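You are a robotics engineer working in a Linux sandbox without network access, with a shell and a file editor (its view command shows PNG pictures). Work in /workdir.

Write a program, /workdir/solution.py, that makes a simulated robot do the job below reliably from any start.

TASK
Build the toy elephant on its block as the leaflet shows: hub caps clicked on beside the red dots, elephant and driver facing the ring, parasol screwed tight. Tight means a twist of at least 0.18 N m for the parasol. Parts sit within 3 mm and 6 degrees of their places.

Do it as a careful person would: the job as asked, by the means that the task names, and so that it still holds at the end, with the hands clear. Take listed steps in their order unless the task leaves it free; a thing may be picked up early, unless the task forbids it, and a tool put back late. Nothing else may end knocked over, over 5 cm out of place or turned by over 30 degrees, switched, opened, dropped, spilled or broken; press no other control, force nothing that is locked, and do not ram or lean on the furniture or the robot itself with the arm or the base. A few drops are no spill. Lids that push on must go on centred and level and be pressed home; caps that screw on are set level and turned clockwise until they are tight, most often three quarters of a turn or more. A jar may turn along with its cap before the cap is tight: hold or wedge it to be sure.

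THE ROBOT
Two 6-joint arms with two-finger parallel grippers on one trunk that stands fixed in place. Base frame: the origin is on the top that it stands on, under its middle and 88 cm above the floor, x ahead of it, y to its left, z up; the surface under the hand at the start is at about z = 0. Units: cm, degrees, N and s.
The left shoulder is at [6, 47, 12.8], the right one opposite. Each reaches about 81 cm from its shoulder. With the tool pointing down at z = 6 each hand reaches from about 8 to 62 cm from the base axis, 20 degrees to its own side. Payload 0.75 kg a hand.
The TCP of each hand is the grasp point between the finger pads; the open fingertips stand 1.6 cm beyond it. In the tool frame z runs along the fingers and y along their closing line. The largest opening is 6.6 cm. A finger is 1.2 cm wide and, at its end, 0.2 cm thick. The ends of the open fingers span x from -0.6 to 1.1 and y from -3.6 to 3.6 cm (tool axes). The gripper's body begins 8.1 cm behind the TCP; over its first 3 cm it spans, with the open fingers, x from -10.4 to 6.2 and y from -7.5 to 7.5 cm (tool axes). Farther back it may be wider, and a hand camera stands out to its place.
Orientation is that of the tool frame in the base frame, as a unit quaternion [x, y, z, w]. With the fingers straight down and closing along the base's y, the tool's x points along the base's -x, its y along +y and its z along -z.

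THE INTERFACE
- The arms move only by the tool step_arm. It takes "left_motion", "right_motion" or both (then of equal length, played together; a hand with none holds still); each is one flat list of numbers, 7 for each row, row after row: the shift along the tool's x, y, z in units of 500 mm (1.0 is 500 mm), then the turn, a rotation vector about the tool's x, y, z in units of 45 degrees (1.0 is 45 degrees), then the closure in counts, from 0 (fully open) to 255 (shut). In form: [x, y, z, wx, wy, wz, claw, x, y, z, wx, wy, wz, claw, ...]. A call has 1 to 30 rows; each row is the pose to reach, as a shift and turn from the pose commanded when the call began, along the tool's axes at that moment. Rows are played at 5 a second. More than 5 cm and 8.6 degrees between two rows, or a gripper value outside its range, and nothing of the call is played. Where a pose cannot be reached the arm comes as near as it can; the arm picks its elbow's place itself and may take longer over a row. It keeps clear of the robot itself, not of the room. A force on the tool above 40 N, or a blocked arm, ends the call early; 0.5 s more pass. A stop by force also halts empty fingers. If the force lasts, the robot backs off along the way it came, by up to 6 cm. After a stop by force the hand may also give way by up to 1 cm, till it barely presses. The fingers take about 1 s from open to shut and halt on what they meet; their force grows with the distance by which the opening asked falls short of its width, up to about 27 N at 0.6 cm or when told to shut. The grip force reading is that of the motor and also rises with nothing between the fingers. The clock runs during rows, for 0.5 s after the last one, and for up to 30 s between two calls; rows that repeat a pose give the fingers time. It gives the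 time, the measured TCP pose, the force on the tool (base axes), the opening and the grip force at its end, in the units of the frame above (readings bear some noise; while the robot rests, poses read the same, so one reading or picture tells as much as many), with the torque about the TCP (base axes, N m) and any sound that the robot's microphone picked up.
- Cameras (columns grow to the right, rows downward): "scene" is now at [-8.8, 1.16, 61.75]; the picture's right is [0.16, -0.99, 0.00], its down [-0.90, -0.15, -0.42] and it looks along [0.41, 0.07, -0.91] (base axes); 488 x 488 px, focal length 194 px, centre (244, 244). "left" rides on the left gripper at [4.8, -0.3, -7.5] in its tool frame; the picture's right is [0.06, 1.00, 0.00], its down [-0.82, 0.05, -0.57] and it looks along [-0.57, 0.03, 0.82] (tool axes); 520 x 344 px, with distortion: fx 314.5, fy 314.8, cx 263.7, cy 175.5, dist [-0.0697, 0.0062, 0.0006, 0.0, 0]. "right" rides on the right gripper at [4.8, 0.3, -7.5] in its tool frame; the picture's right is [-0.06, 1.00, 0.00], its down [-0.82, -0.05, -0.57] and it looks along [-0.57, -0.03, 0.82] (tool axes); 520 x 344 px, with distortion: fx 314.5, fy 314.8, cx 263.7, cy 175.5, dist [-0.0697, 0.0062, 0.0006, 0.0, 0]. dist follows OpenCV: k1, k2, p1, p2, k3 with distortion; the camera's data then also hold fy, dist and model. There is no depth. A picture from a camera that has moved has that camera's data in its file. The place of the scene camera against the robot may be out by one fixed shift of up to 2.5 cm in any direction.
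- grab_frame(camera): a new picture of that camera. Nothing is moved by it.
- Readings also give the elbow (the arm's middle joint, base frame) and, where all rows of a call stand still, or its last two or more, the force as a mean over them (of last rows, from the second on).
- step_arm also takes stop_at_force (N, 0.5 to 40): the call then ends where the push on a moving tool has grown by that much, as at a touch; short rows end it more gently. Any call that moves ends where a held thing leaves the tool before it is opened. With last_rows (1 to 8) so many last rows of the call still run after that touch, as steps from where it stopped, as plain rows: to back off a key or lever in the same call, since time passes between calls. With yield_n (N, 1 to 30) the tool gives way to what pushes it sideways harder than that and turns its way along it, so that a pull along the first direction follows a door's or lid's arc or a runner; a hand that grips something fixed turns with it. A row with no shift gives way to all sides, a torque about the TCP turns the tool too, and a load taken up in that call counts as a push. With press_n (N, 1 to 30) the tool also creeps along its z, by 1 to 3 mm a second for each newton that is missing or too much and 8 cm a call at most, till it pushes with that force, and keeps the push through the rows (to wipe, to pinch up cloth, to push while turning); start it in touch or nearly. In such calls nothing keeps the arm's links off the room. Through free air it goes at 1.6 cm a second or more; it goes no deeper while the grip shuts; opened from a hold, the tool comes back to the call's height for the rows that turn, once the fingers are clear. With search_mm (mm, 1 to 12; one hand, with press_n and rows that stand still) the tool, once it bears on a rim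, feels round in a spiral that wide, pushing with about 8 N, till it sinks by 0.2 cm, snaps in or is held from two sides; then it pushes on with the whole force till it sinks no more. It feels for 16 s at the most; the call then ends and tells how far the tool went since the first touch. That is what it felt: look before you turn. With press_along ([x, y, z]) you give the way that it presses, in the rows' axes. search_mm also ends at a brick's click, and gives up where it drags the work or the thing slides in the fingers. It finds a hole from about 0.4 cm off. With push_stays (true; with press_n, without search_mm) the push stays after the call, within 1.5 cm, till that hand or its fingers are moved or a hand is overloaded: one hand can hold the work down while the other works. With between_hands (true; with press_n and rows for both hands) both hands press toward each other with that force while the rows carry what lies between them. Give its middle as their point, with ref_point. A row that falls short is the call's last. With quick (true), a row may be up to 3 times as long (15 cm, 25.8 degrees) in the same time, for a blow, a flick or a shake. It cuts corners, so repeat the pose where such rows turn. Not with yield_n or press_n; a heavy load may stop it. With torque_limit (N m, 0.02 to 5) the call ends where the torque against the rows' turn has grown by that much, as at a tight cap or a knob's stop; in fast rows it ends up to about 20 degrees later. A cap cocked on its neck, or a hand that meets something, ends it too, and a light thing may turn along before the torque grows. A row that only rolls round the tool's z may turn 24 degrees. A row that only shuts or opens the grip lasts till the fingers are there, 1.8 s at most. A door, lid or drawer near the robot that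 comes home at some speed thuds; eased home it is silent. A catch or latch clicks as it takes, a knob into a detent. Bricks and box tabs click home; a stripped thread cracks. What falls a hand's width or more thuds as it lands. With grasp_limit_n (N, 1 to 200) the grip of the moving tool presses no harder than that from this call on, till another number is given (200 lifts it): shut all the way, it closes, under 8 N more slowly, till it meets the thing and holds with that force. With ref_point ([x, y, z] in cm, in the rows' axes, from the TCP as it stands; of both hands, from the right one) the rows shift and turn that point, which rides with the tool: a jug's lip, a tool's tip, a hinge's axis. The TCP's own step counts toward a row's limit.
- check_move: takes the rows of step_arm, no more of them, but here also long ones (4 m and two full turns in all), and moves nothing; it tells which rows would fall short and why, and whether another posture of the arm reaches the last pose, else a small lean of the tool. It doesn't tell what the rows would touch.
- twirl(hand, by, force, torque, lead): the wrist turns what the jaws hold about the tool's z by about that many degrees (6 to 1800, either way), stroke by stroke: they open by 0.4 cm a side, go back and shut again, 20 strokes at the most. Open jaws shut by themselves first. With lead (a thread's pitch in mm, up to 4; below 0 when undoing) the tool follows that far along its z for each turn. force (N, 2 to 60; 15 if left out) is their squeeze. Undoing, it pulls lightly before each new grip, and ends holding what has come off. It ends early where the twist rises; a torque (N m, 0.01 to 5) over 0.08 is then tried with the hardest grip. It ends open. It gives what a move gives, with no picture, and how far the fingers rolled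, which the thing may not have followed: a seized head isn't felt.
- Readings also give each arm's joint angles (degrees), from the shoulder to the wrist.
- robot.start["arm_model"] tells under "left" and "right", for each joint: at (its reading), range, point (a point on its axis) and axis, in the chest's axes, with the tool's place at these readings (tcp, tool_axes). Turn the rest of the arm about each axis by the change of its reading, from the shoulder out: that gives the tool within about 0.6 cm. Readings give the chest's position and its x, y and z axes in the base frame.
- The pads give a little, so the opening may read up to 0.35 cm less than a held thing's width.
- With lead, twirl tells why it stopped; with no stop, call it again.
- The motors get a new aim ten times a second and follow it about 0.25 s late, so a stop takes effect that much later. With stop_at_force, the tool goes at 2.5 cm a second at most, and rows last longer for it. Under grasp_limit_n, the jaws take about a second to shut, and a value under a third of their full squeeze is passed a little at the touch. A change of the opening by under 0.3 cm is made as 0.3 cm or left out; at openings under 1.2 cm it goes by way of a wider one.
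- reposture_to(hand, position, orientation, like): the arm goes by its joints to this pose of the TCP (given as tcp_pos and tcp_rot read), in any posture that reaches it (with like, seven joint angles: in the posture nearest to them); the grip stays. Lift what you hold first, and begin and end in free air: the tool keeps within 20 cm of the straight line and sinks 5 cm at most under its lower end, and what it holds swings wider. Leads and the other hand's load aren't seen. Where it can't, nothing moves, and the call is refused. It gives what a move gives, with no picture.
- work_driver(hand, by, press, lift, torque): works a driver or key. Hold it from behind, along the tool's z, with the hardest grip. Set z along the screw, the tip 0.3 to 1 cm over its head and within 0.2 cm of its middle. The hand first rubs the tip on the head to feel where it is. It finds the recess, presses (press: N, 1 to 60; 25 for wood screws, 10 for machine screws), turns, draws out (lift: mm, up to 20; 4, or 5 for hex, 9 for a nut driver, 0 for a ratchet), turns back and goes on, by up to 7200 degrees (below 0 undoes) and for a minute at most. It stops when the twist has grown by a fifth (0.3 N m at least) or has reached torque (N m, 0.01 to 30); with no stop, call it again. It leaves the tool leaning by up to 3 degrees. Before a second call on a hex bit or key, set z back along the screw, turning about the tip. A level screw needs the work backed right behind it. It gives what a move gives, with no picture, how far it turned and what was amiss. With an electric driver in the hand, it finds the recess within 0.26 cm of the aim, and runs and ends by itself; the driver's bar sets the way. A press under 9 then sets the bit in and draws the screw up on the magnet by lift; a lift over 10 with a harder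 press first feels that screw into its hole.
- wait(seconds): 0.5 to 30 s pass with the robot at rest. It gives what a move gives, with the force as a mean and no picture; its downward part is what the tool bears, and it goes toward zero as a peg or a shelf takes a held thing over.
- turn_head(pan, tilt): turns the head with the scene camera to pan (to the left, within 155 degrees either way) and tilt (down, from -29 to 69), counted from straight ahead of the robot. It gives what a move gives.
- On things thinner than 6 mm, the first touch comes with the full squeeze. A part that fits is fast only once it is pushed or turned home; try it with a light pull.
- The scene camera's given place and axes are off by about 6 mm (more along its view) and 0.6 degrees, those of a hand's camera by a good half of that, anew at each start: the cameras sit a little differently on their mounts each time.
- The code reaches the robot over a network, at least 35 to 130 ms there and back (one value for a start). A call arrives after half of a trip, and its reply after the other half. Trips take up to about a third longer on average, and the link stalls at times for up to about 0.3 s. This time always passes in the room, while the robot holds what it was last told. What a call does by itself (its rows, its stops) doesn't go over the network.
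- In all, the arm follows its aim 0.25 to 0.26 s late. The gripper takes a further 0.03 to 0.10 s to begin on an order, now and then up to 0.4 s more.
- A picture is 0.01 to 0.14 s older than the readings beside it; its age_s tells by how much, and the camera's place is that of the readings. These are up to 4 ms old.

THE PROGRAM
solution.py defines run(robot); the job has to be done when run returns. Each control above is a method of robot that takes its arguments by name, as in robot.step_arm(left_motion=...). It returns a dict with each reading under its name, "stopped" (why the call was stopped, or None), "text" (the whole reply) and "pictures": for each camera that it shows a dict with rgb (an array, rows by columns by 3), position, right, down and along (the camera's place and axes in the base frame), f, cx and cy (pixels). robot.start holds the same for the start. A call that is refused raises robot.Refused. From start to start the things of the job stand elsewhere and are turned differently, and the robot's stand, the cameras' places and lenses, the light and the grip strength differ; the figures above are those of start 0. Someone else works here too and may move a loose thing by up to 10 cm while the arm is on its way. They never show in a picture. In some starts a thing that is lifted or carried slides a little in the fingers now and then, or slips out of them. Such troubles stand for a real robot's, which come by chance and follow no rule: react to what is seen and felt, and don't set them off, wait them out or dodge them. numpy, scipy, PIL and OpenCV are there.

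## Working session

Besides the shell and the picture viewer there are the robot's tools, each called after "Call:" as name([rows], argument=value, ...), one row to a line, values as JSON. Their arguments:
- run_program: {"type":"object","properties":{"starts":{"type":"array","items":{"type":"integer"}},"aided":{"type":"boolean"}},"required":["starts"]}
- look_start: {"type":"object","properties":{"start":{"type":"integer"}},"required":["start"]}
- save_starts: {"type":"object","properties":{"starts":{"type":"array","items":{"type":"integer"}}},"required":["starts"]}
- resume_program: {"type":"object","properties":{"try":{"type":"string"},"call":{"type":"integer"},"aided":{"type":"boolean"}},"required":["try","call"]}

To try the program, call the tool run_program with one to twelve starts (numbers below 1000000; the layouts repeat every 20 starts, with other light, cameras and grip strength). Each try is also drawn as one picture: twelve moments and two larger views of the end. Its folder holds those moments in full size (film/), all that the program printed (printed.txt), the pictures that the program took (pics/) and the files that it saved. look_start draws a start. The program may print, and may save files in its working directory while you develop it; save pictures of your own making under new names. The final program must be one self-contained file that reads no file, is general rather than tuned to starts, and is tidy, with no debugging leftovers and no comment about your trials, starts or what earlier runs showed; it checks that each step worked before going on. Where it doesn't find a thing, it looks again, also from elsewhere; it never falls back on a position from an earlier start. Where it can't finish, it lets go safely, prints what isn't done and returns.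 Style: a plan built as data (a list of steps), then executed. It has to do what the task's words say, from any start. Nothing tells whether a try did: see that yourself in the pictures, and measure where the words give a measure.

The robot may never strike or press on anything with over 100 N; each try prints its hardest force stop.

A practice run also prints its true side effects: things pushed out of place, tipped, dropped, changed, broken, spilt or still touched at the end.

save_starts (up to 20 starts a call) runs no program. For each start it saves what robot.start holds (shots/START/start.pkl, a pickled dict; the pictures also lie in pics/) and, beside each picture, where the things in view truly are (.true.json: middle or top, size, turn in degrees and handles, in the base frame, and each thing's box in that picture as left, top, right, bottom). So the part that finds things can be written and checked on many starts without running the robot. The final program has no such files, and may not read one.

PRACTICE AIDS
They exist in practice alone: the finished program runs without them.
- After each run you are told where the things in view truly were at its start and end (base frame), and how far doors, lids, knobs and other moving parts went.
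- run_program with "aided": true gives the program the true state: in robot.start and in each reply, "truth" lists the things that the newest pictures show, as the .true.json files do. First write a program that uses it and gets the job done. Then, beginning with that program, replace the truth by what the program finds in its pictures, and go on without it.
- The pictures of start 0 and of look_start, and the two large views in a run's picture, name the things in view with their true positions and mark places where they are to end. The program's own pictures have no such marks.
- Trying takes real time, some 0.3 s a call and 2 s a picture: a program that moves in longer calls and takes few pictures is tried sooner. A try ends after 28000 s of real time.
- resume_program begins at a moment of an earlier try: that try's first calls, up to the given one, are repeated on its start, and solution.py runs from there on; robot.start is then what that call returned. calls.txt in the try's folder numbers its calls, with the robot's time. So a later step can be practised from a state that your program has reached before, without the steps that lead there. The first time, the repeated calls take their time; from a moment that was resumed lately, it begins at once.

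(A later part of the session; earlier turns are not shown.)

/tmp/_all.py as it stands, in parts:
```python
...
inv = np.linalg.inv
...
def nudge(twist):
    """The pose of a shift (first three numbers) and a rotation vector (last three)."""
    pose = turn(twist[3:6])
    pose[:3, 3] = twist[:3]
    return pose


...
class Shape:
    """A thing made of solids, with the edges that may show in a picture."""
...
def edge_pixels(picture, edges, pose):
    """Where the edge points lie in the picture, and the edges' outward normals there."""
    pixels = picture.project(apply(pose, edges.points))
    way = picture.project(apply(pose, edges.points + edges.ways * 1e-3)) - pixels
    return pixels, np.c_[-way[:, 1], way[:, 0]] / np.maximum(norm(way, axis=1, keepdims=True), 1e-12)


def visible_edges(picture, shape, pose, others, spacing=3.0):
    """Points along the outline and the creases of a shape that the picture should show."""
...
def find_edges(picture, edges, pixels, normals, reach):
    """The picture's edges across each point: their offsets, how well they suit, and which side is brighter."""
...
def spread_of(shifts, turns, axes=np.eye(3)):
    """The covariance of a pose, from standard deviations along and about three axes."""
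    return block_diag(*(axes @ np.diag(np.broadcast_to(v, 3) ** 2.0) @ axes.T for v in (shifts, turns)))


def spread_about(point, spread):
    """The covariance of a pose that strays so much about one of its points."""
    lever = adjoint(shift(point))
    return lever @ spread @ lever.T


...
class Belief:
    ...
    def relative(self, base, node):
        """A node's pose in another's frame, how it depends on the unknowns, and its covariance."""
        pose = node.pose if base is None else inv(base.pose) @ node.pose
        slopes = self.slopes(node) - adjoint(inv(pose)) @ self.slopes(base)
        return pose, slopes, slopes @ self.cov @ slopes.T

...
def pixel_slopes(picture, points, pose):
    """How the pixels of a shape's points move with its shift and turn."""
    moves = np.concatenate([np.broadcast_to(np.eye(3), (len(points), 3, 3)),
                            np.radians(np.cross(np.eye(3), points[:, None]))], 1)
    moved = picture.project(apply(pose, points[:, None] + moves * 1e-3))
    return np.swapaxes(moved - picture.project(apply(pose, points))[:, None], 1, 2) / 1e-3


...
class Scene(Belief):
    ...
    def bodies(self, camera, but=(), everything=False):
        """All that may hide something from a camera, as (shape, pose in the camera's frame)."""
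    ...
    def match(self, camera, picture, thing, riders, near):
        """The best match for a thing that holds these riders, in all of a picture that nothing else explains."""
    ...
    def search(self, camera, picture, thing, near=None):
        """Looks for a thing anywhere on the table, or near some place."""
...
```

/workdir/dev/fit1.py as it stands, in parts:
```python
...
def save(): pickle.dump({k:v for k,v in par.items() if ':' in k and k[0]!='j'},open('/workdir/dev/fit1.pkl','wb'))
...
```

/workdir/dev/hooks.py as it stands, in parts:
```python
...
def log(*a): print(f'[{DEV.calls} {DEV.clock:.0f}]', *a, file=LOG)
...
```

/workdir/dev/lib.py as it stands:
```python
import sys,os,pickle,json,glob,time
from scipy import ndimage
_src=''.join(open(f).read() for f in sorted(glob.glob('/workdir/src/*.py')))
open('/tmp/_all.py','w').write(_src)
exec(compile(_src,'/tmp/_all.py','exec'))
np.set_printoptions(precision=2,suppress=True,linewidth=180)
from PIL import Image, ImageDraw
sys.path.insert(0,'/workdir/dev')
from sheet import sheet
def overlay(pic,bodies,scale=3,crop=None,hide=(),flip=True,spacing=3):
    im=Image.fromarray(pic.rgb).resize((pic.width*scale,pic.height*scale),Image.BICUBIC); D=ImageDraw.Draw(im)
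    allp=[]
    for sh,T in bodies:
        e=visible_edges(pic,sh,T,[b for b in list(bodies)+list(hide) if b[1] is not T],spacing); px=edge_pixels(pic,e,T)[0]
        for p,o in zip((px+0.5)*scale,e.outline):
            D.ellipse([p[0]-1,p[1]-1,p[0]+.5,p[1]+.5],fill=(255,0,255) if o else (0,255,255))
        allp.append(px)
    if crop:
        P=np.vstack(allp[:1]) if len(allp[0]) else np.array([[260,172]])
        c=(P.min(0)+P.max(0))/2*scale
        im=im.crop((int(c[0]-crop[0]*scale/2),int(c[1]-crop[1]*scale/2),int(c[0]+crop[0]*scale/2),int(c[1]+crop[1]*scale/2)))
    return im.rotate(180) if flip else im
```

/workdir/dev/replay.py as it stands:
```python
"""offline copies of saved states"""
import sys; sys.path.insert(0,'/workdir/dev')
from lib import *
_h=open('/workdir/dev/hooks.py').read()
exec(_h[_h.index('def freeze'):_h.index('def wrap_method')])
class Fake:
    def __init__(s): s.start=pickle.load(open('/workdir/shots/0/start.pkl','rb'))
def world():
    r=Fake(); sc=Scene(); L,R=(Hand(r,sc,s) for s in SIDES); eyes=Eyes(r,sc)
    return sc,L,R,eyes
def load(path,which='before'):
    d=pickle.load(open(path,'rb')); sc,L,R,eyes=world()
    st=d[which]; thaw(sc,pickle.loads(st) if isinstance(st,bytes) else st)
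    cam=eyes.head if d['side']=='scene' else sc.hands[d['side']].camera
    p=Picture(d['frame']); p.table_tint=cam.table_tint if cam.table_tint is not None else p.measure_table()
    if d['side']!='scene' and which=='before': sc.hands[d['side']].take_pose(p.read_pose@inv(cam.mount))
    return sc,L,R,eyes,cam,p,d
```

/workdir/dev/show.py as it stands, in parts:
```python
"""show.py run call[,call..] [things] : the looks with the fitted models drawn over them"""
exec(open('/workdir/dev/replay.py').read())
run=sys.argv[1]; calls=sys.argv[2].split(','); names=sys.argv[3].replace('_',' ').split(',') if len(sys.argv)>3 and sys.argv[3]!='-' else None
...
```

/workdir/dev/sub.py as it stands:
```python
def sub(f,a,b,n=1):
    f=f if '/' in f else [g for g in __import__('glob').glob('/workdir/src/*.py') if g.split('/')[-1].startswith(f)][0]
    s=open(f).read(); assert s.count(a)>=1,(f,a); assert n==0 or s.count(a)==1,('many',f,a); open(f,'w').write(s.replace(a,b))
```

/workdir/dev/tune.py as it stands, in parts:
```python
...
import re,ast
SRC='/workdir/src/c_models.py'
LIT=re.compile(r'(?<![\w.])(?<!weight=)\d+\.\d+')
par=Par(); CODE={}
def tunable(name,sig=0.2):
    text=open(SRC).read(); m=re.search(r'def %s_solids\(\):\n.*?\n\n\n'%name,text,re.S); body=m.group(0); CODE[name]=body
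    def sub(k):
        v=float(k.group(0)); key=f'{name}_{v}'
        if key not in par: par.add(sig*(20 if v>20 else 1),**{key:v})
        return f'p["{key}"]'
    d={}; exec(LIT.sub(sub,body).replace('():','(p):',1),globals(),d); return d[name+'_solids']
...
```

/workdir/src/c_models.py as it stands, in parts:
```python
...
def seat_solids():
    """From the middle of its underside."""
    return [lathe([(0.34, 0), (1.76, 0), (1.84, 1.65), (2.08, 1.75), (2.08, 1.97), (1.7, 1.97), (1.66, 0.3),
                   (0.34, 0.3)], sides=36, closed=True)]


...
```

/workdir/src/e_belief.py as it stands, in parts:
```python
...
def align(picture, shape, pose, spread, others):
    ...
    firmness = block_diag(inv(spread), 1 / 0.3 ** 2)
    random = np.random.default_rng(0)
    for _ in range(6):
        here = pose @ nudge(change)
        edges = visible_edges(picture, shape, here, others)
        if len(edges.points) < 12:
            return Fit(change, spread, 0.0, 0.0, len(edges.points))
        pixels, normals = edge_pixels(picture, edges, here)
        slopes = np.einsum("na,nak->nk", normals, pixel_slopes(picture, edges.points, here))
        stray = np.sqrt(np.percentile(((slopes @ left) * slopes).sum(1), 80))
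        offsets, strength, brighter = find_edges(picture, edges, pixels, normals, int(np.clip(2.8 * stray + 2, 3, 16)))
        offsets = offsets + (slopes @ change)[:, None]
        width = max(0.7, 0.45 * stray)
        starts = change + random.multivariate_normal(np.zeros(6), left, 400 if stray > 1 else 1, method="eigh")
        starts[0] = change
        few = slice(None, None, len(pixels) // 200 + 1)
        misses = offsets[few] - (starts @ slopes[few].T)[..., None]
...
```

View /tmp/a.png

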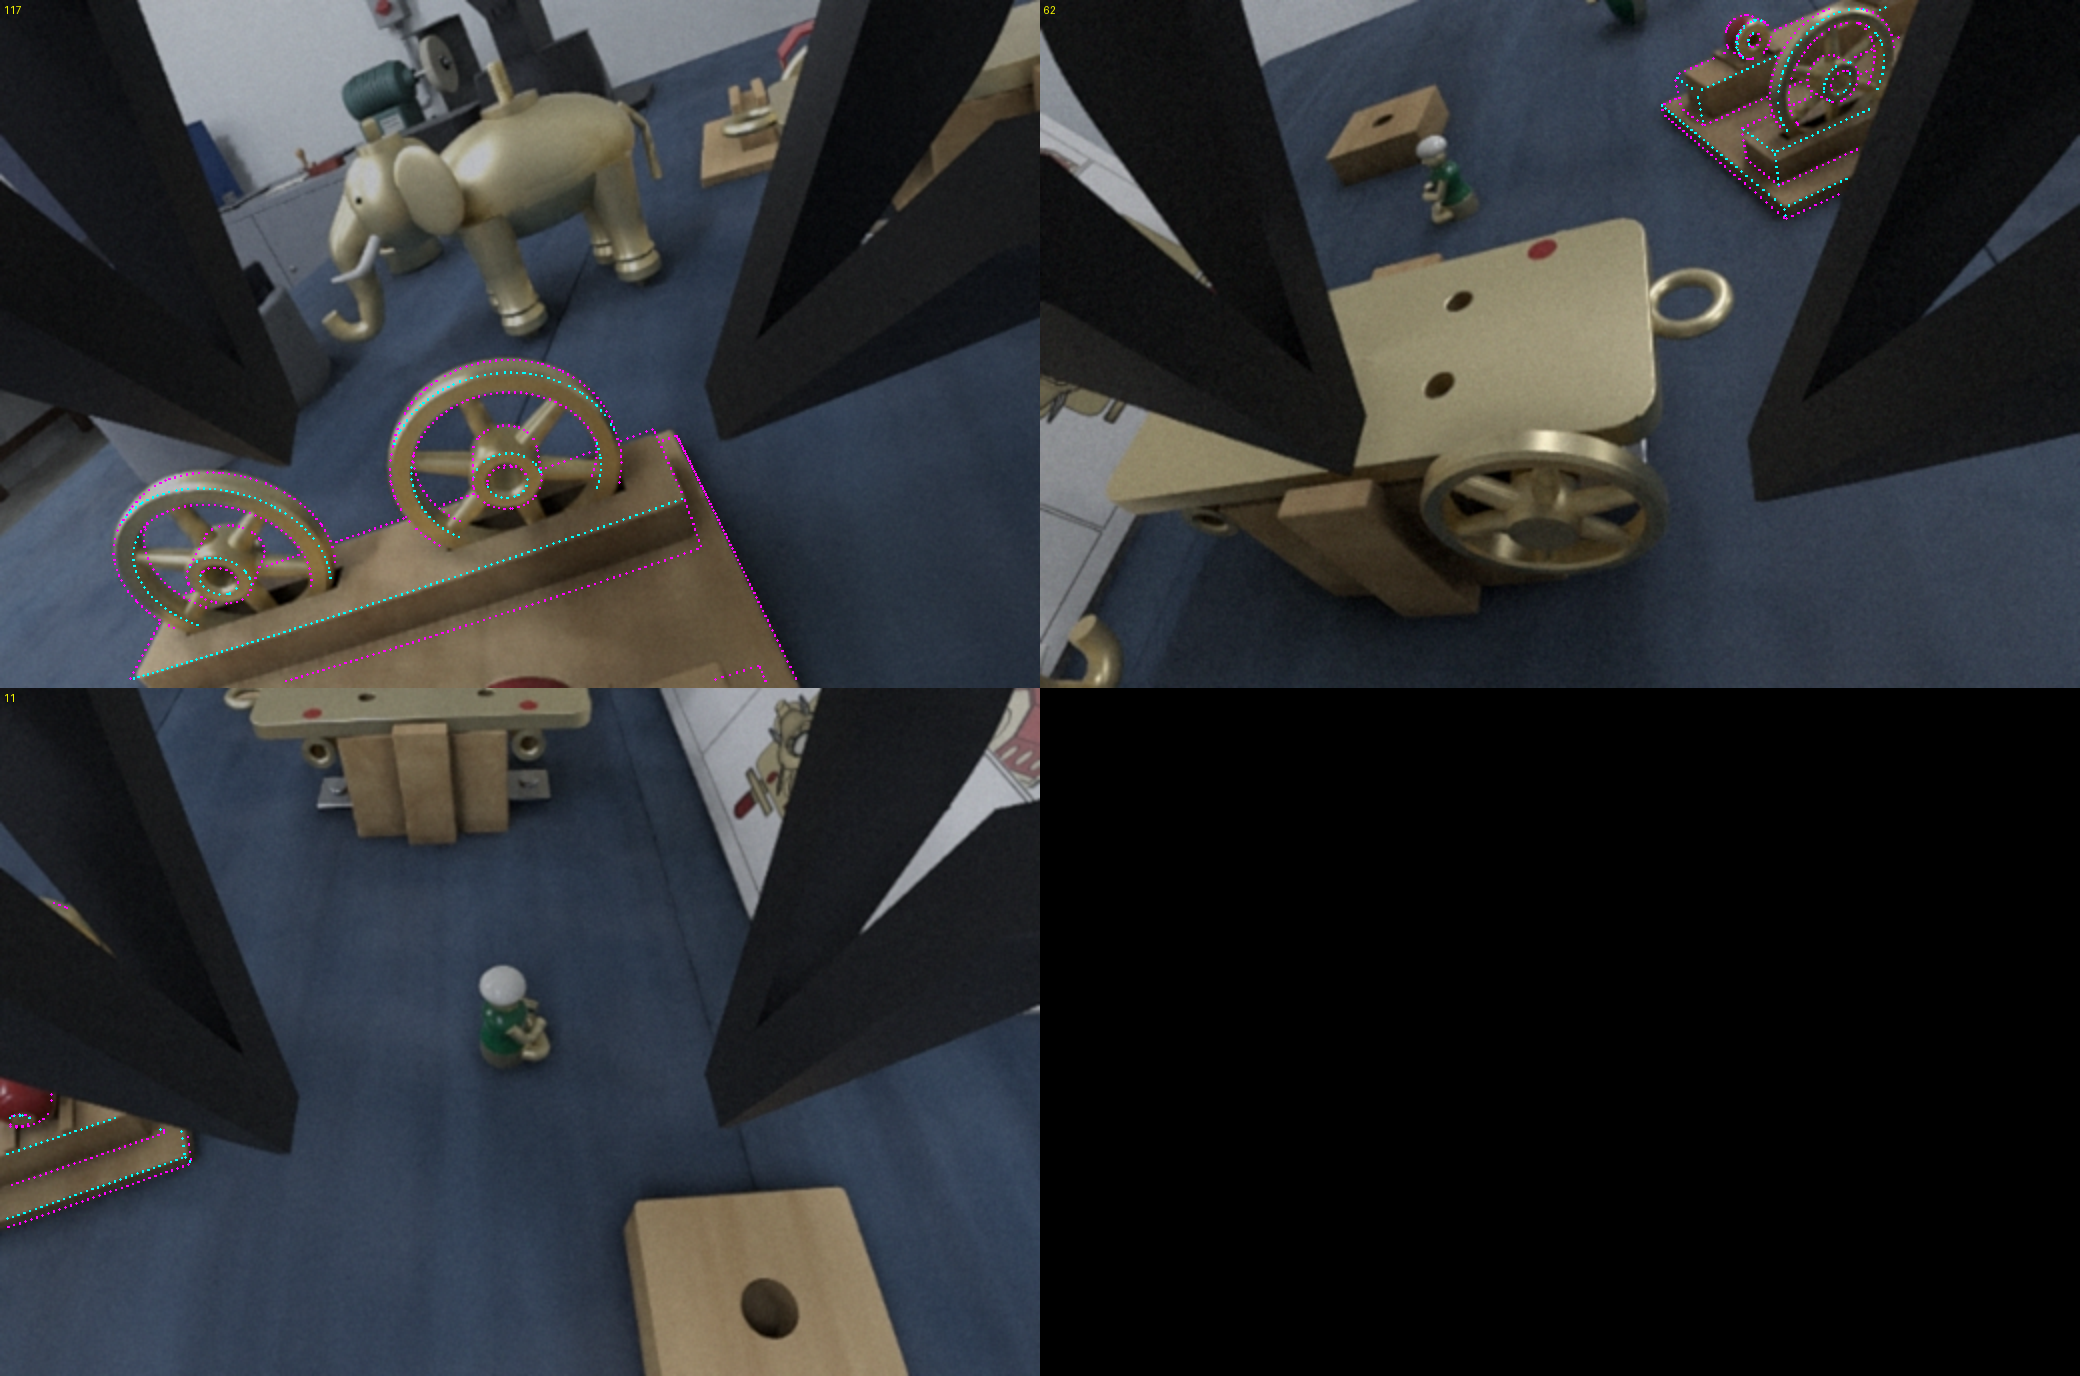

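```bash
cd /workdir && cat src/d_vision.py | sed -n 1,175p
```

```text
# ---------------------------------------------------------------- pictures

# Warmth, greenness and brightness against the table's: the mean, then the spread.
TINTS = {BRASS: ((0.62, 0.10, 0.45), (0.14, 0.04, 0.55)), WOOD: ((0.79, 0.08, 0.25), (0.09, 0.03, 0.5)),
         RED: ((1.2, -0.4, -0.1), (0.3, 0.14, 0.45)), GREEN: ((0.0, 0.45, -0.2), (0.22, 0.15, 0.45)),
         WHITE: ((0.35, 0.02, 0.8), (0.08, 0.03, 0.35)), BLACK: ((0.29, 0.01, -0.8), (0.08, 0.03, 0.3)),
         TABLE: ((0.02, 0.0, -0.05), (0.09, 0.03, 0.35))}
PASSES_FOR = {BRASS: {WOOD: 0.8, WHITE: 0.5}, WOOD: {BRASS: 0.7}, WHITE: {BRASS: 0.2}}


class Picture:
    """One camera picture with its lens and the camera's pose as the robot reads it."""

    def __init__(self, data):
        self.rgb = np.asarray(data["rgb"])
        self.height, self.width = self.rgb.shape[:2]
        self.focal = np.array([data["f"], data.get("fy", data["f"])])
        self.centre = np.array([data["cx"], data["cy"]])
        self.dist = np.asarray(data.get("dist", np.zeros(5)), float)
        self.read_pose = frame(data["position"], data["along"], data["right"])
        self.smooth = cv2.GaussianBlur(self.rgb.astype(np.float32), (0, 0), 0.7)
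        red, green, blue = cv2.split(cv2.log(self.smooth + 8))
        self.tint = np.stack([red - blue, green - (red + blue) / 2, (red + green + blue) / 3])
        self.table_tint = np.zeros(2)

    def project(self, points):
        """Pixels of points in the camera's frame."""
        xy = points[..., :2] / np.maximum(points[..., 2:], 0.1)
        x, y = xy[..., 0], xy[..., 1]
        r2 = np.minimum(x * x + y * y, 3.0)
        k1, k2, p1, p2, k3 = self.dist
        gain = 1 + r2 * (k1 + r2 * (k2 + r2 * k3))
        bent = np.stack([x * gain + 2 * p1 * x * y + p2 * (r2 + 2 * x * x),
                         y * gain + p1 * (r2 + 2 * y * y) + 2 * p2 * x * y], -1)
        return bent * self.focal + self.centre

    def rays(self, pixels):
        """Directions, in the camera's frame, that these pixels look along."""
        pixels = np.asarray(pixels, float)
        ray = np.concatenate([(pixels - self.centre) / self.focal, np.ones(pixels.shape[:-1] + (1,))], -1)
        for _ in range(6):
            ray[..., :2] += (pixels - self.project(ray)) / self.focal
        return ray

    def inside(self, pixels, border=3):
        return ((pixels > border) & (pixels < np.array([self.width, self.height]) - 1 - border)).all(-1)

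    def measure_table(self):
        """The hue of the table, which is the bluest large area before the robot."""
        pixels = np.mgrid[0:self.width:4, 0:self.height:4].reshape(2, -1).T
        ground = on_level(self.read_pose, self.rays(pixels), 0)
        pixels = pixels[(abs(ground[:, :2] - (30, 0)) < (25, 58)).all(1)]
        hues = self.tint[:2, pixels[:, 1], pixels[:, 0]].T
        return np.median(hues[hues[:, 0] < np.percentile(hues[:, 0], 15) + 0.12], axis=0)

    def table_area(self, camera):
        """The pixels whose rays end on the table."""
        pixels = np.mgrid[0:self.height, 0:self.width][::-1].transpose(1, 2, 0)[::4, ::4]
        area = (abs(on_level(camera, self.rays(pixels), 0)[..., :2] - (35, 0)) < (42, 72)).all(-1)
        if camera[2, 3] > 55:
            blue = cv2.erode(np.uint8(area & (self.likeness[TABLE, ::4, ::4] > 0.6)), np.ones((3, 3), np.uint8))
            _, labels, stats, _ = cv2.connectedComponentsWithStats(blue)
            large = blue * (stats[labels, cv2.CC_STAT_AREA] > 0.2 * stats[1:, cv2.CC_STAT_AREA].max())
            area = cv2.dilate(cv2.fillConvexPoly(large, cv2.convexHull(cv2.findNonZero(large)), 1), None)
        return cv2.resize(np.uint8(area), (self.width, self.height), interpolation=cv2.INTER_NEAREST) > 0

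    @cached_property
    def likeness(self):
        """For each colour, how much each pixel looks like it, from 0 to 1."""
        tint = self.tint - np.float32([*self.table_tint, 0])[:, None, None]
        table = (abs(tint[0]) < 0.1) & (abs(tint[1]) < 0.05)
        tint[2] -= np.median(tint[2][table] if table.sum() > 2000 else tint[2])
        odds = np.zeros((8, self.height, self.width), np.float32)
        for colour, (mean, spread) in TINTS.items():
            off = 1 + sum(((tint[k] - mean[k]) / spread[k]) ** 2 for k in range(3)) / 6
            odds[colour] = 1 / (off * off) ** 2
        odds /= odds.sum(0)
        likeness = odds.copy()
        for colour, others in PASSES_FOR.items():
            likeness[colour] += sum(odds[other] * share for other, share in others.items())
        return likeness


def on_level(camera, rays, height):
    """Where a camera's rays meet a level plane."""
    ways = rays @ camera[:3, :3].T
    return camera[:3, 3] + ways * (height - camera[2, 3]) / np.minimum(ways[..., 2:], -1e-3)


def sample(image, pixels):
    pixels = np.asarray(pixels, np.float32)
    return cv2.remap(image, pixels[..., 0], pixels[..., 1], cv2.INTER_LINEAR, borderMode=cv2.BORDER_REPLICATE)


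def covered(points, bodies, slack=0.06):
    """Which points (camera frame) lie behind a face of these (shape, pose) pairs."""
    hidden = np.zeros(len(points), bool)
    flat = points[:, :2] / points[:, 2:]
    for shape, pose in bodies:
        middle = apply(pose, shape.middle)
        beside = norm(np.cross(points, middle), axis=1) / norm(points, axis=1)
        near = np.flatnonzero((beside < shape.radius) & (points[:, 2] > middle[2] - shape.radius) & ~hidden)
        if not len(near):
            continue
        corners = apply(pose, shape.vertices)[shape.faces[shape.facing(inv(pose)[:3, 3])]]
        corners = corners[corners[..., 2].min(1) > 0.3]
        seen = corners[..., :2] / corners[..., 2:]
        low, high = seen.min(1), seen.max(1)
        u, v = flat[near, :1], flat[near, 1:]
        i, j = np.nonzero((u >= low[:, 0]) & (u <= high[:, 0]) & (v >= low[:, 1]) & (v <= high[:, 1]))
        i = near[i]
        arms = seen[j] - flat[i, None]
        after, last = np.roll(arms, -1, 1), np.roll(arms, -2, 1)
        share = after[..., 0] * last[..., 1] - after[..., 1] * last[..., 0]
        share /= share.sum(1, keepdims=True) - 1e-18
        depth = 1 / np.maximum((share / corners[j, :, 2]).sum(1), 1e-9)
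        hidden[i[(share > -1e-6).all(1) & (depth < points[i, 2] - slack)]] = True
    return hidden


def shadow(picture, bodies, margin, behind=np.inf):
    """The pixels that these (shape, pose) pairs take up, nearer than some distance."""
    mask = np.zeros((picture.height, picture.width), np.uint8)
    for shape, pose in bodies:
        points = apply(pose, shape.vertices)
        if norm(apply(pose, shape.middle)) < behind:
            faces = shape.faces[shape.facing(inv(pose)[:3, 3]) & (points[shape.faces, 2].min(1) > 0.3)]
            for corners in np.round(np.clip(picture.project(points), -3000, 3000)).astype(np.int32)[faces]:
                cv2.fillConvexPoly(mask, corners, 1)
    return cv2.dilate(mask, np.ones((2 * margin + 1,) * 2, np.uint8)) > 0


class Matcher:
    """Slides a shape's coloured silhouette over a picture, in cells of a few pixels."""

    BORDER = 110

    def __init__(self, picture, shape, distance, taken):
        self.picture, self.shape = picture, shape
        self.cell = max(1, round(shape.radius / distance * picture.focal[0] / 24))
        self.colours = [c for c in np.unique(shape.face_colour) if c != HOLE]
        likeness = picture.likeness
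        maps = [likeness[c] - likeness[TABLE] * 0.7 - 0.3 * (1 - likeness[BLACK]) * (1 - likeness[c])
                for c in self.colours] + [-likeness[self.colours].max(0)]
        scale = 1 / self.cell
        self.maps = [np.pad(cv2.resize(m * ~taken, None, fx=scale, fy=scale, interpolation=cv2.INTER_AREA), self.BORDER)
                     for m in maps]

    def slide(self, pose, reach):
        """The best match within so many pixels of a pose: its score, its score for each cell, and its pose."""
        points, colours = (part[:7000] for part in self.shape.skin)
        points = apply(pose, points)
        cells = np.round((self.picture.project(points) + 0.5) / self.cell - 0.5).astype(int)
        steps = min(int(reach / self.cell) + 1, 40)
        low, high = cells.min(0) - 3, cells.max(0) + 4
        (x0, y0), (x1, y1) = low + self.BORDER - steps, high + self.BORDER + steps
        if points[:, 2].min() < 1 or min(x0, y0) < 0 or y1 > self.maps[0].shape[0] or x1 > self.maps[0].shape[1]:
            return -np.inf, -np.inf, pose
        far_first = np.argsort(-points[:, 2])
        labels = np.full((high - low)[::-1], TABLE)
        labels[tuple((cells - low)[far_first].T[::-1])] = colours[far_first]
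        body = np.uint8(labels != TABLE)
        around = cv2.dilate(body, np.ones((5, 5), np.uint8)) - cv2.morphologyEx(body, cv2.MORPH_CLOSE, np.ones((2, 2)))
        stamps = [labels == c for c in self.colours] + [around * (labels == TABLE)]
        scores = sum(cv2.matchTemplate(m[y0:y1, x0:x1], np.float32(stamp), cv2.TM_CCORR)
                     for m, stamp in zip(self.maps, stamps))
        _, score, _, best = cv2.minMaxLoc(scores)
        middle = (low + high) / 2 * self.cell
        before, after = self.picture.rays([middle, middle + (np.array(best) - steps) * self.cell])
        return score, score / body.sum(), turn_onto(before, after) @ pose

    def slide_level(self, camera, pose, reach):
        """The best match for a pose in the base frame that keeps its height: its score in cm2, and its pose."""
        score, _, slid = self.slide(inv(camera) @ pose, reach)
        middle, seen = apply(pose, self.shape.middle), apply(slid, self.shape.middle)
```

```bash
cd /workdir && cat src/d_vision.py | sed -n 176,240p
```

```text
        return score * (self.cell * seen[2] / self.picture.focal[0]) ** 2, \
            shift(on_level(camera, seen, middle[2]) - middle) @ pose


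Edges = namedtuple("Edges", "ends along points ways weights colours outline")


def edge_pixels(picture, edges, pose):
    """Where the edge points lie in the picture, and the edges' outward normals there."""
    pixels = picture.project(apply(pose, edges.points))
    way = picture.project(apply(pose, edges.points + edges.ways * 1e-3)) - pixels
    return pixels, np.c_[-way[:, 1], way[:, 0]] / np.maximum(norm(way, axis=1, keepdims=True), 1e-12)


def visible_edges(picture, shape, pose, others, spacing=3.0):
    """Points along the outline and the creases of a shape that the picture should show."""
    front = shape.facing(inv(pose)[:3, 3])[shape.edge_faces]
    outline = front[:, 0] != front[:, 1]
    chosen = np.flatnonzero((outline | (shape.sharp & front.all(1))) & (shape.edge_weight > 0))
    ends = np.where(front[chosen, :1], shape.edges[chosen], shape.edges[chosen, ::-1])
    corners = apply(pose, shape.vertices)
    lengths = norm(picture.project(corners[ends[:, 1]]) - picture.project(corners[ends[:, 0]]), axis=1)
    run = np.r_[0, np.cumsum(np.minimum(lengths, 600) * (corners[ends, 2].min(1) > 0.5))]
    marks = np.arange(spacing / 2, run[-1], max(spacing, run[-1] / 1500))
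    k = np.searchsorted(run, marks) - 1
    along = ((marks - run[k]) / (run[k + 1] - run[k]))[:, None]
    ends, chosen = ends[k], chosen[k]
    start, end = shape.vertices[ends.T]
    edges = Edges(ends, along, start + (end - start) * along, end - start,
                  shape.edge_weight[chosen] * np.where(outline[chosen], 1.0, 0.5),
                  shape.face_colour[shape.edge_faces[chosen, 0]], outline[chosen])
    pixels, normals = edge_pixels(picture, edges, pose)
    points = apply(pose, edges.points)
    outward = np.c_[normals * points[:, 2:] / picture.focal, np.zeros(len(points))]
    keep = picture.inside(pixels)
    keep[keep] = ~covered((points + outward * 0.3 * edges.outline[:, None])[keep], [(shape, pose), *others])
    beside = np.vstack([(points + outward * step)[keep] for step in (-2.5, 2.5)])
    keep[keep] = ~covered(beside, others, slack=0.5).reshape(2, -1).any(0)
    return Edges(*(field[keep] for field in edges))


def find_edges(picture, edges, pixels, normals, reach):
    """The picture's edges across each point: their offsets, how well they suit, and which side is brighter."""
    steps = np.arange(-reach - 2.5, reach + 2.6, 0.5)
    line = pixels[:, None] + normals[:, None] * steps[:, None]
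    aside = (normals[:, ::-1] * (1, -1))[:, None]
    colours = sum(sample(picture.smooth, line + aside * k) for k in (-1, 0, 1)) / 3
    own = np.zeros(line.shape[:2])
    for colour in np.unique(edges.colours):
        own[edges.colours == colour] = sample(picture.likeness[colour], line[edges.colours == colour])
    slope = colours[:, 4:-2] - colours[:, 2:-4]
    power = norm(slope, axis=2)
    before, middle, after = power[:, :-2], power[:, 1:-1], power[:, 2:]
    brighter = np.clip(slope[:, 1:-1].sum(2) / np.maximum(middle * 1.73, 1e-3), -1, 1)
    inner, outer = own[:, :-8], own[:, 8:]
    suits = np.where(edges.outline[:, None], (0.1 + 0.9 * inner) * (1 - 0.7 * outer), 0.1 + 0.5 * np.minimum(inner, outer))
    suits = np.where(edges.colours[:, None] == HOLE, np.clip(brighter, 0.03, 0.8), suits)
    strength = suits * middle ** 2 / (middle ** 2 + 10.0 ** 2) * (middle > before) * (middle >= after)
    best = np.argsort(-strength, axis=1)[:, :3 + reach // 4]
    before, middle, after, strength, brighter = (np.take_along_axis(v, best, 1)
                                                 for v in (before, middle, after, strength, brighter))
    offsets = steps[best + 4] + 0.25 * (after - before) / np.maximum(2 * middle - before - after, 1e-3) * (strength > 0)
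    return offsets, strength, brighter
```

```bash
cd /workdir && cat > dev/refine.py <<'E'
"""refine.py kind [fix=a,b] [n=40] [write] [runs=glob]: fit a model's float literals to the saved looks"""
exec(open('/workdir/dev/replay.py').read())
import re
SRC='/workdir/src/c_models.py'; LIT=re.compile(r'(?<![\w.])(?<!weight=)\d+\.\d+')
kind=sys.argv[1]; opt=dict(a.split('=') if '=' in a else (a,1) for a in sys.argv[2:])
fix=[float(v) for v in opt.get('fix','').split(',') if v]
text=open(SRC).read(); body=re.search(r'def %s_solids\(\):\n.*?\n\n\n'%kind,text,re.S).group(0)
keys=sorted({float(v) for v in LIT.findall(body)}-set(fix)); p0=np.array(keys); sig=np.where(p0>20,3,float(opt.get('sig',0.15)))
def code(p): return LIT.sub(lambda m: repr(float(p[keys.index(float(m.group(0)))])) if float(m.group(0)) in keys else m.group(0),body)
def build(p):
    d={}; exec(code(p),globals(),d); return d[kind+'_solids']()
cands=[]
for f in glob.glob(f"/workdir/runs/{opt.get('runs','0*')}/log.txt"):
    for line in open(f):
        m=re.match(r'\[(\d+) \d+\] look',line)
        if m:
            for n,sh,pt in re.findall(r'(\w*%s):([\d.]+)/(\d+)'%{'stand':'block'}.get(kind,kind),line):
                if float(sh)>0.28: cands.append((int(pt),os.path.dirname(f)+f'/looks/{m.group(1)}.pkl',n.replace('_',' ')))
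cands=[c for c in sorted(cands,reverse=True) if c[0]>int(opt.get('min',100)) and os.path.exists(c[1])]
N=int(opt.get('n',40)); cands=cands[:N*3]; cands=[cands[i] for i in np.unique(np.linspace(0,len(cands)-1,N).astype(int))]
views=[]
for _,f,n in cands:
    try: sc,L,R,eyes,cam,pic,d=load(f,'after')
    except Exception as e: continue
    th=sc[n]; pose,_,cov=sc.relative(cam,th)
    views.append(dict(pic=pic,pose=pose,others=sc.bodies(cam,[th]),prior=block_diag(inv(4*cov+spread_about(th.shape.middle,spread_of(0.05,0.5))),1/0.3**2),x=np.zeros(7),f=f))
print(len(views),'views'); p=p0.copy()
for width in (3,2.5,2,1.5,1.2,1,.8,.8,.7):
    shape=Shape(*build(p)); dV=np.array([(np.vstack([s.vertices for s in build(p+1e-3*e)])-shape.vertices)/1e-3 for e in np.eye(len(p))])
    H=np.diag(1/sig**2); g=(p0-p)/sig**2; keep=[]; shares=[]
    for v in views:
        pic=v['pic']; here=v['pose']@nudge(v['x']); e=visible_edges(pic,shape,here,v['others'])
        if len(e.points)<20: keep.append(None); continue
        px,nm=edge_pixels(pic,e,here); S=np.einsum('na,nak->nk',nm,pixel_slopes(pic,e.points,here))
        dP=dV[:,e.ends[:,0]]*(1-e.along)+dV[:,e.ends[:,1]]*e.along; J=np.einsum('nk,pnk->np',S[:,:3],dP)
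        off,st,br=find_edges(pic,e,px,nm,int(3*width+2)); miss=off+br*v['x'][6]
        sh=st*np.exp(-.5*(miss/width)**2); tot=sh.sum(1)+1e-12; w=e.weights*tot/(tot+.1); shares.append(w.sum()/e.weights.sum()); w=w/(6*width**2)
        r=(sh*miss).sum(1)/tot; A=np.c_[S,-(sh*br).sum(1)/tot]
        Haa=v['prior']+A.T*w@A; Hap=A.T*w@J; ga=A.T*w@r-v['prior']@v['x']; K=np.linalg.solve(Haa,np.c_[Hap,ga])
        H+=J.T*w@J-Hap.T@K[:,:-1]; g+=J.T*w@r-Hap.T@K[:,-1]; keep.append(K)
    dp=np.linalg.solve(H,g); p+=dp
    for v,K in zip(views,keep):
        if K is not None: v['x']+=K[:,-1]-K[:,:-1]@dp
    if width in(3,.7): print('share %.3f'%np.mean(shares))
print(' '.join(f'{a}>{b:.2f}({s:.2f})' for a,b,s in zip(p0,p,np.sqrt(np.diag(inv(H))))))
if 'write' in opt: open(SRC,'w').write(text.replace(body,code(np.round(p,2))))
ims=[overlay(v['pic'],[(shape,v['pose']@nudge(v['x']))],3,(230,170),v['others']) for v in views[::max(1,len(views)//6)][:6]]
S=Image.new('RGB',(690*3,510*2))
for k,im in enumerate(ims): S.paste(im,(k%3*690,k//3*510))
S.save('/tmp/a.png')
E
python3 dev/refine.py rack fix=5.5,7.0,3.4 sig=0.3; python3 dev/refine.py wheel fix=2.38; python3 dev/refine.py seat
```

```text
40 views
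share 0.787
share 0.617
0.5>0.47(0.01) 0.85>0.85(0.30) 1.1>1.10(0.30) 1.8>1.72(0.01) 1.9>1.57(0.01) 2.02>2.10(0.01) 2.1>2.10(0.30) 2.12>2.05(0.02) 2.35>2.35(0.30) 4.2>4.31(0.01) 4.3>4.30(0.30) 4.38>4.48(0.01) 6.45>6.49(0.01)
40 views
share 0.817
share 0.611
0.26>0.27(0.00) 0.41>0.42(0.01) 0.5>0.48(0.01) 0.7>0.69(0.01) 1.95>1.95(0.01)
11 views
share 0.763
share 0.688
0.3>0.26(0.05) 0.34>0.34(0.02) 1.65>1.69(0.12) 1.66>1.42(0.03) 1.7>1.70(0.01) 1.75>1.91(0.02) 1.76>1.56(0.02) 1.84>2.02(0.04) 1.97>1.91(0.02) 2.08>2.12(0.01)
```

View /tmp/a.png

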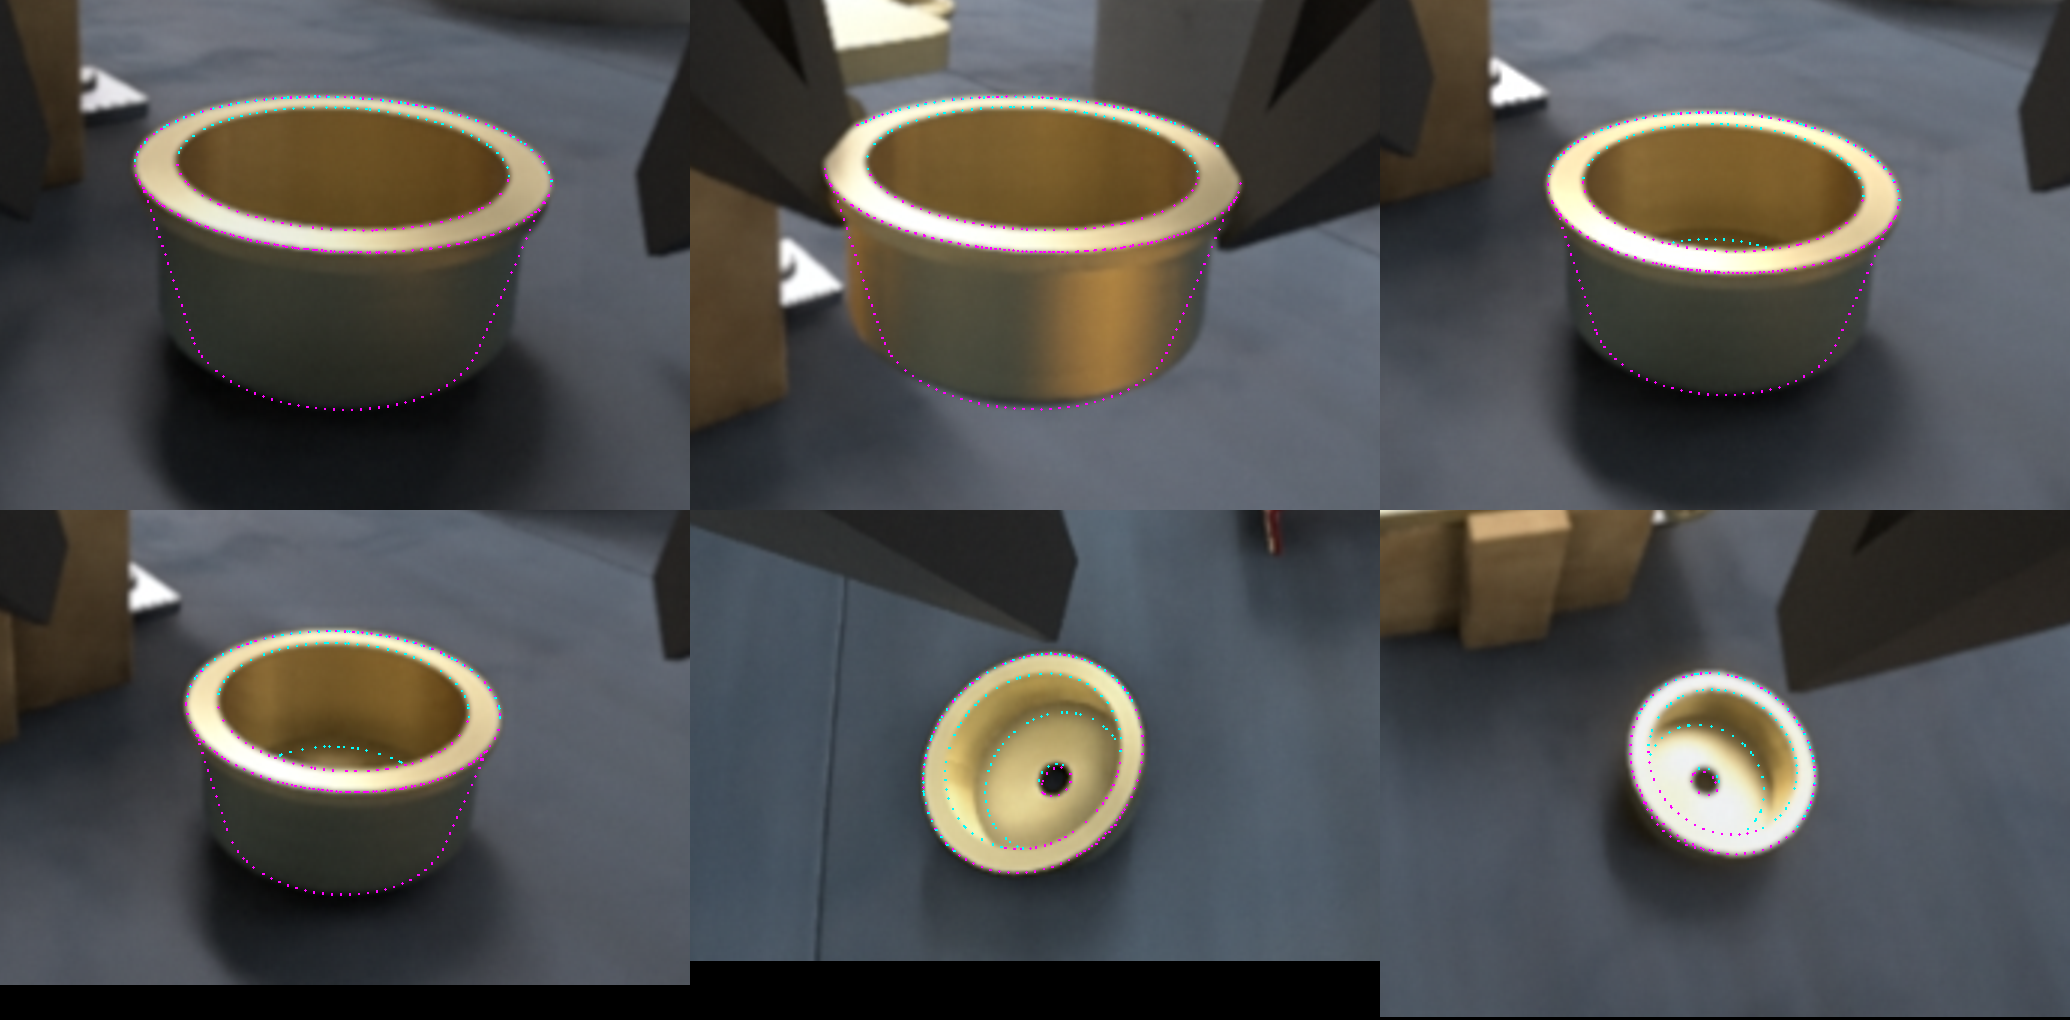

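```bash
cd /workdir && python3 - <<'E'
exec(open('/workdir/dev/sub.py').read())
sub('c_models','''[(0.34, 0), (1.76, 0), (1.84, 1.65), (2.08, 1.75), (2.08, 1.97), (1.7, 1.97), (1.66, 0.3),
                   (0.34, 0.3)]''','''[(0.34, 0), (1.35, 0), (1.8, 0.28), (1.82, 1.6), (2.07, 1.7), (2.08, 1.86), (1.71, 1.97),
                   (1.66, 0.42), (0.34, 0.3)]''')
E
python3 dev/refine.py seat fix=1.97; cp /tmp/a.png /tmp/b.png; python3 dev/refine.py rack fix=5.5,7.0,3.4 sig=0.3 n=12 runs=014*; python3 - <<'E'
from PIL import Image
a,b=Image.open('/tmp/a.png'),Image.open('/tmp/b.png'); S=Image.new('RGB',(a.width,1020)); S.paste(b.crop((0,0,2070,510)),(0,0)); S.paste(a.crop((0,0,2070,510)),(0,510)); S.save('/tmp/a.png')
E
```

```text
11 views
share 0.779
share 0.714
0.28>0.33(0.02) 0.3>0.35(0.06) 0.34>0.33(0.02) 0.42>0.34(0.05) 1.35>1.35(0.15) 1.6>1.61(0.13) 1.66>1.69(0.04) 1.7>1.78(0.10) 1.71>1.69(0.01) 1.8>1.86(0.01) 1.82>1.91(0.02) 1.86>1.97(0.01) 2.07>1.95(0.08) 2.08>2.12(0.01)
12 views
share 0.774
share 0.646
0.5>0.57(0.02) 0.85>0.85(0.30) 1.1>1.10(0.30) 1.8>1.91(0.02) 1.9>1.63(0.02) 2.02>2.10(0.04) 2.1>2.10(0.30) 2.12>2.19(0.03) 2.35>2.35(0.30) 4.2>4.28(0.03) 4.3>4.30(0.30) 4.38>4.41(0.03) 6.45>6.53(0.01)
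```

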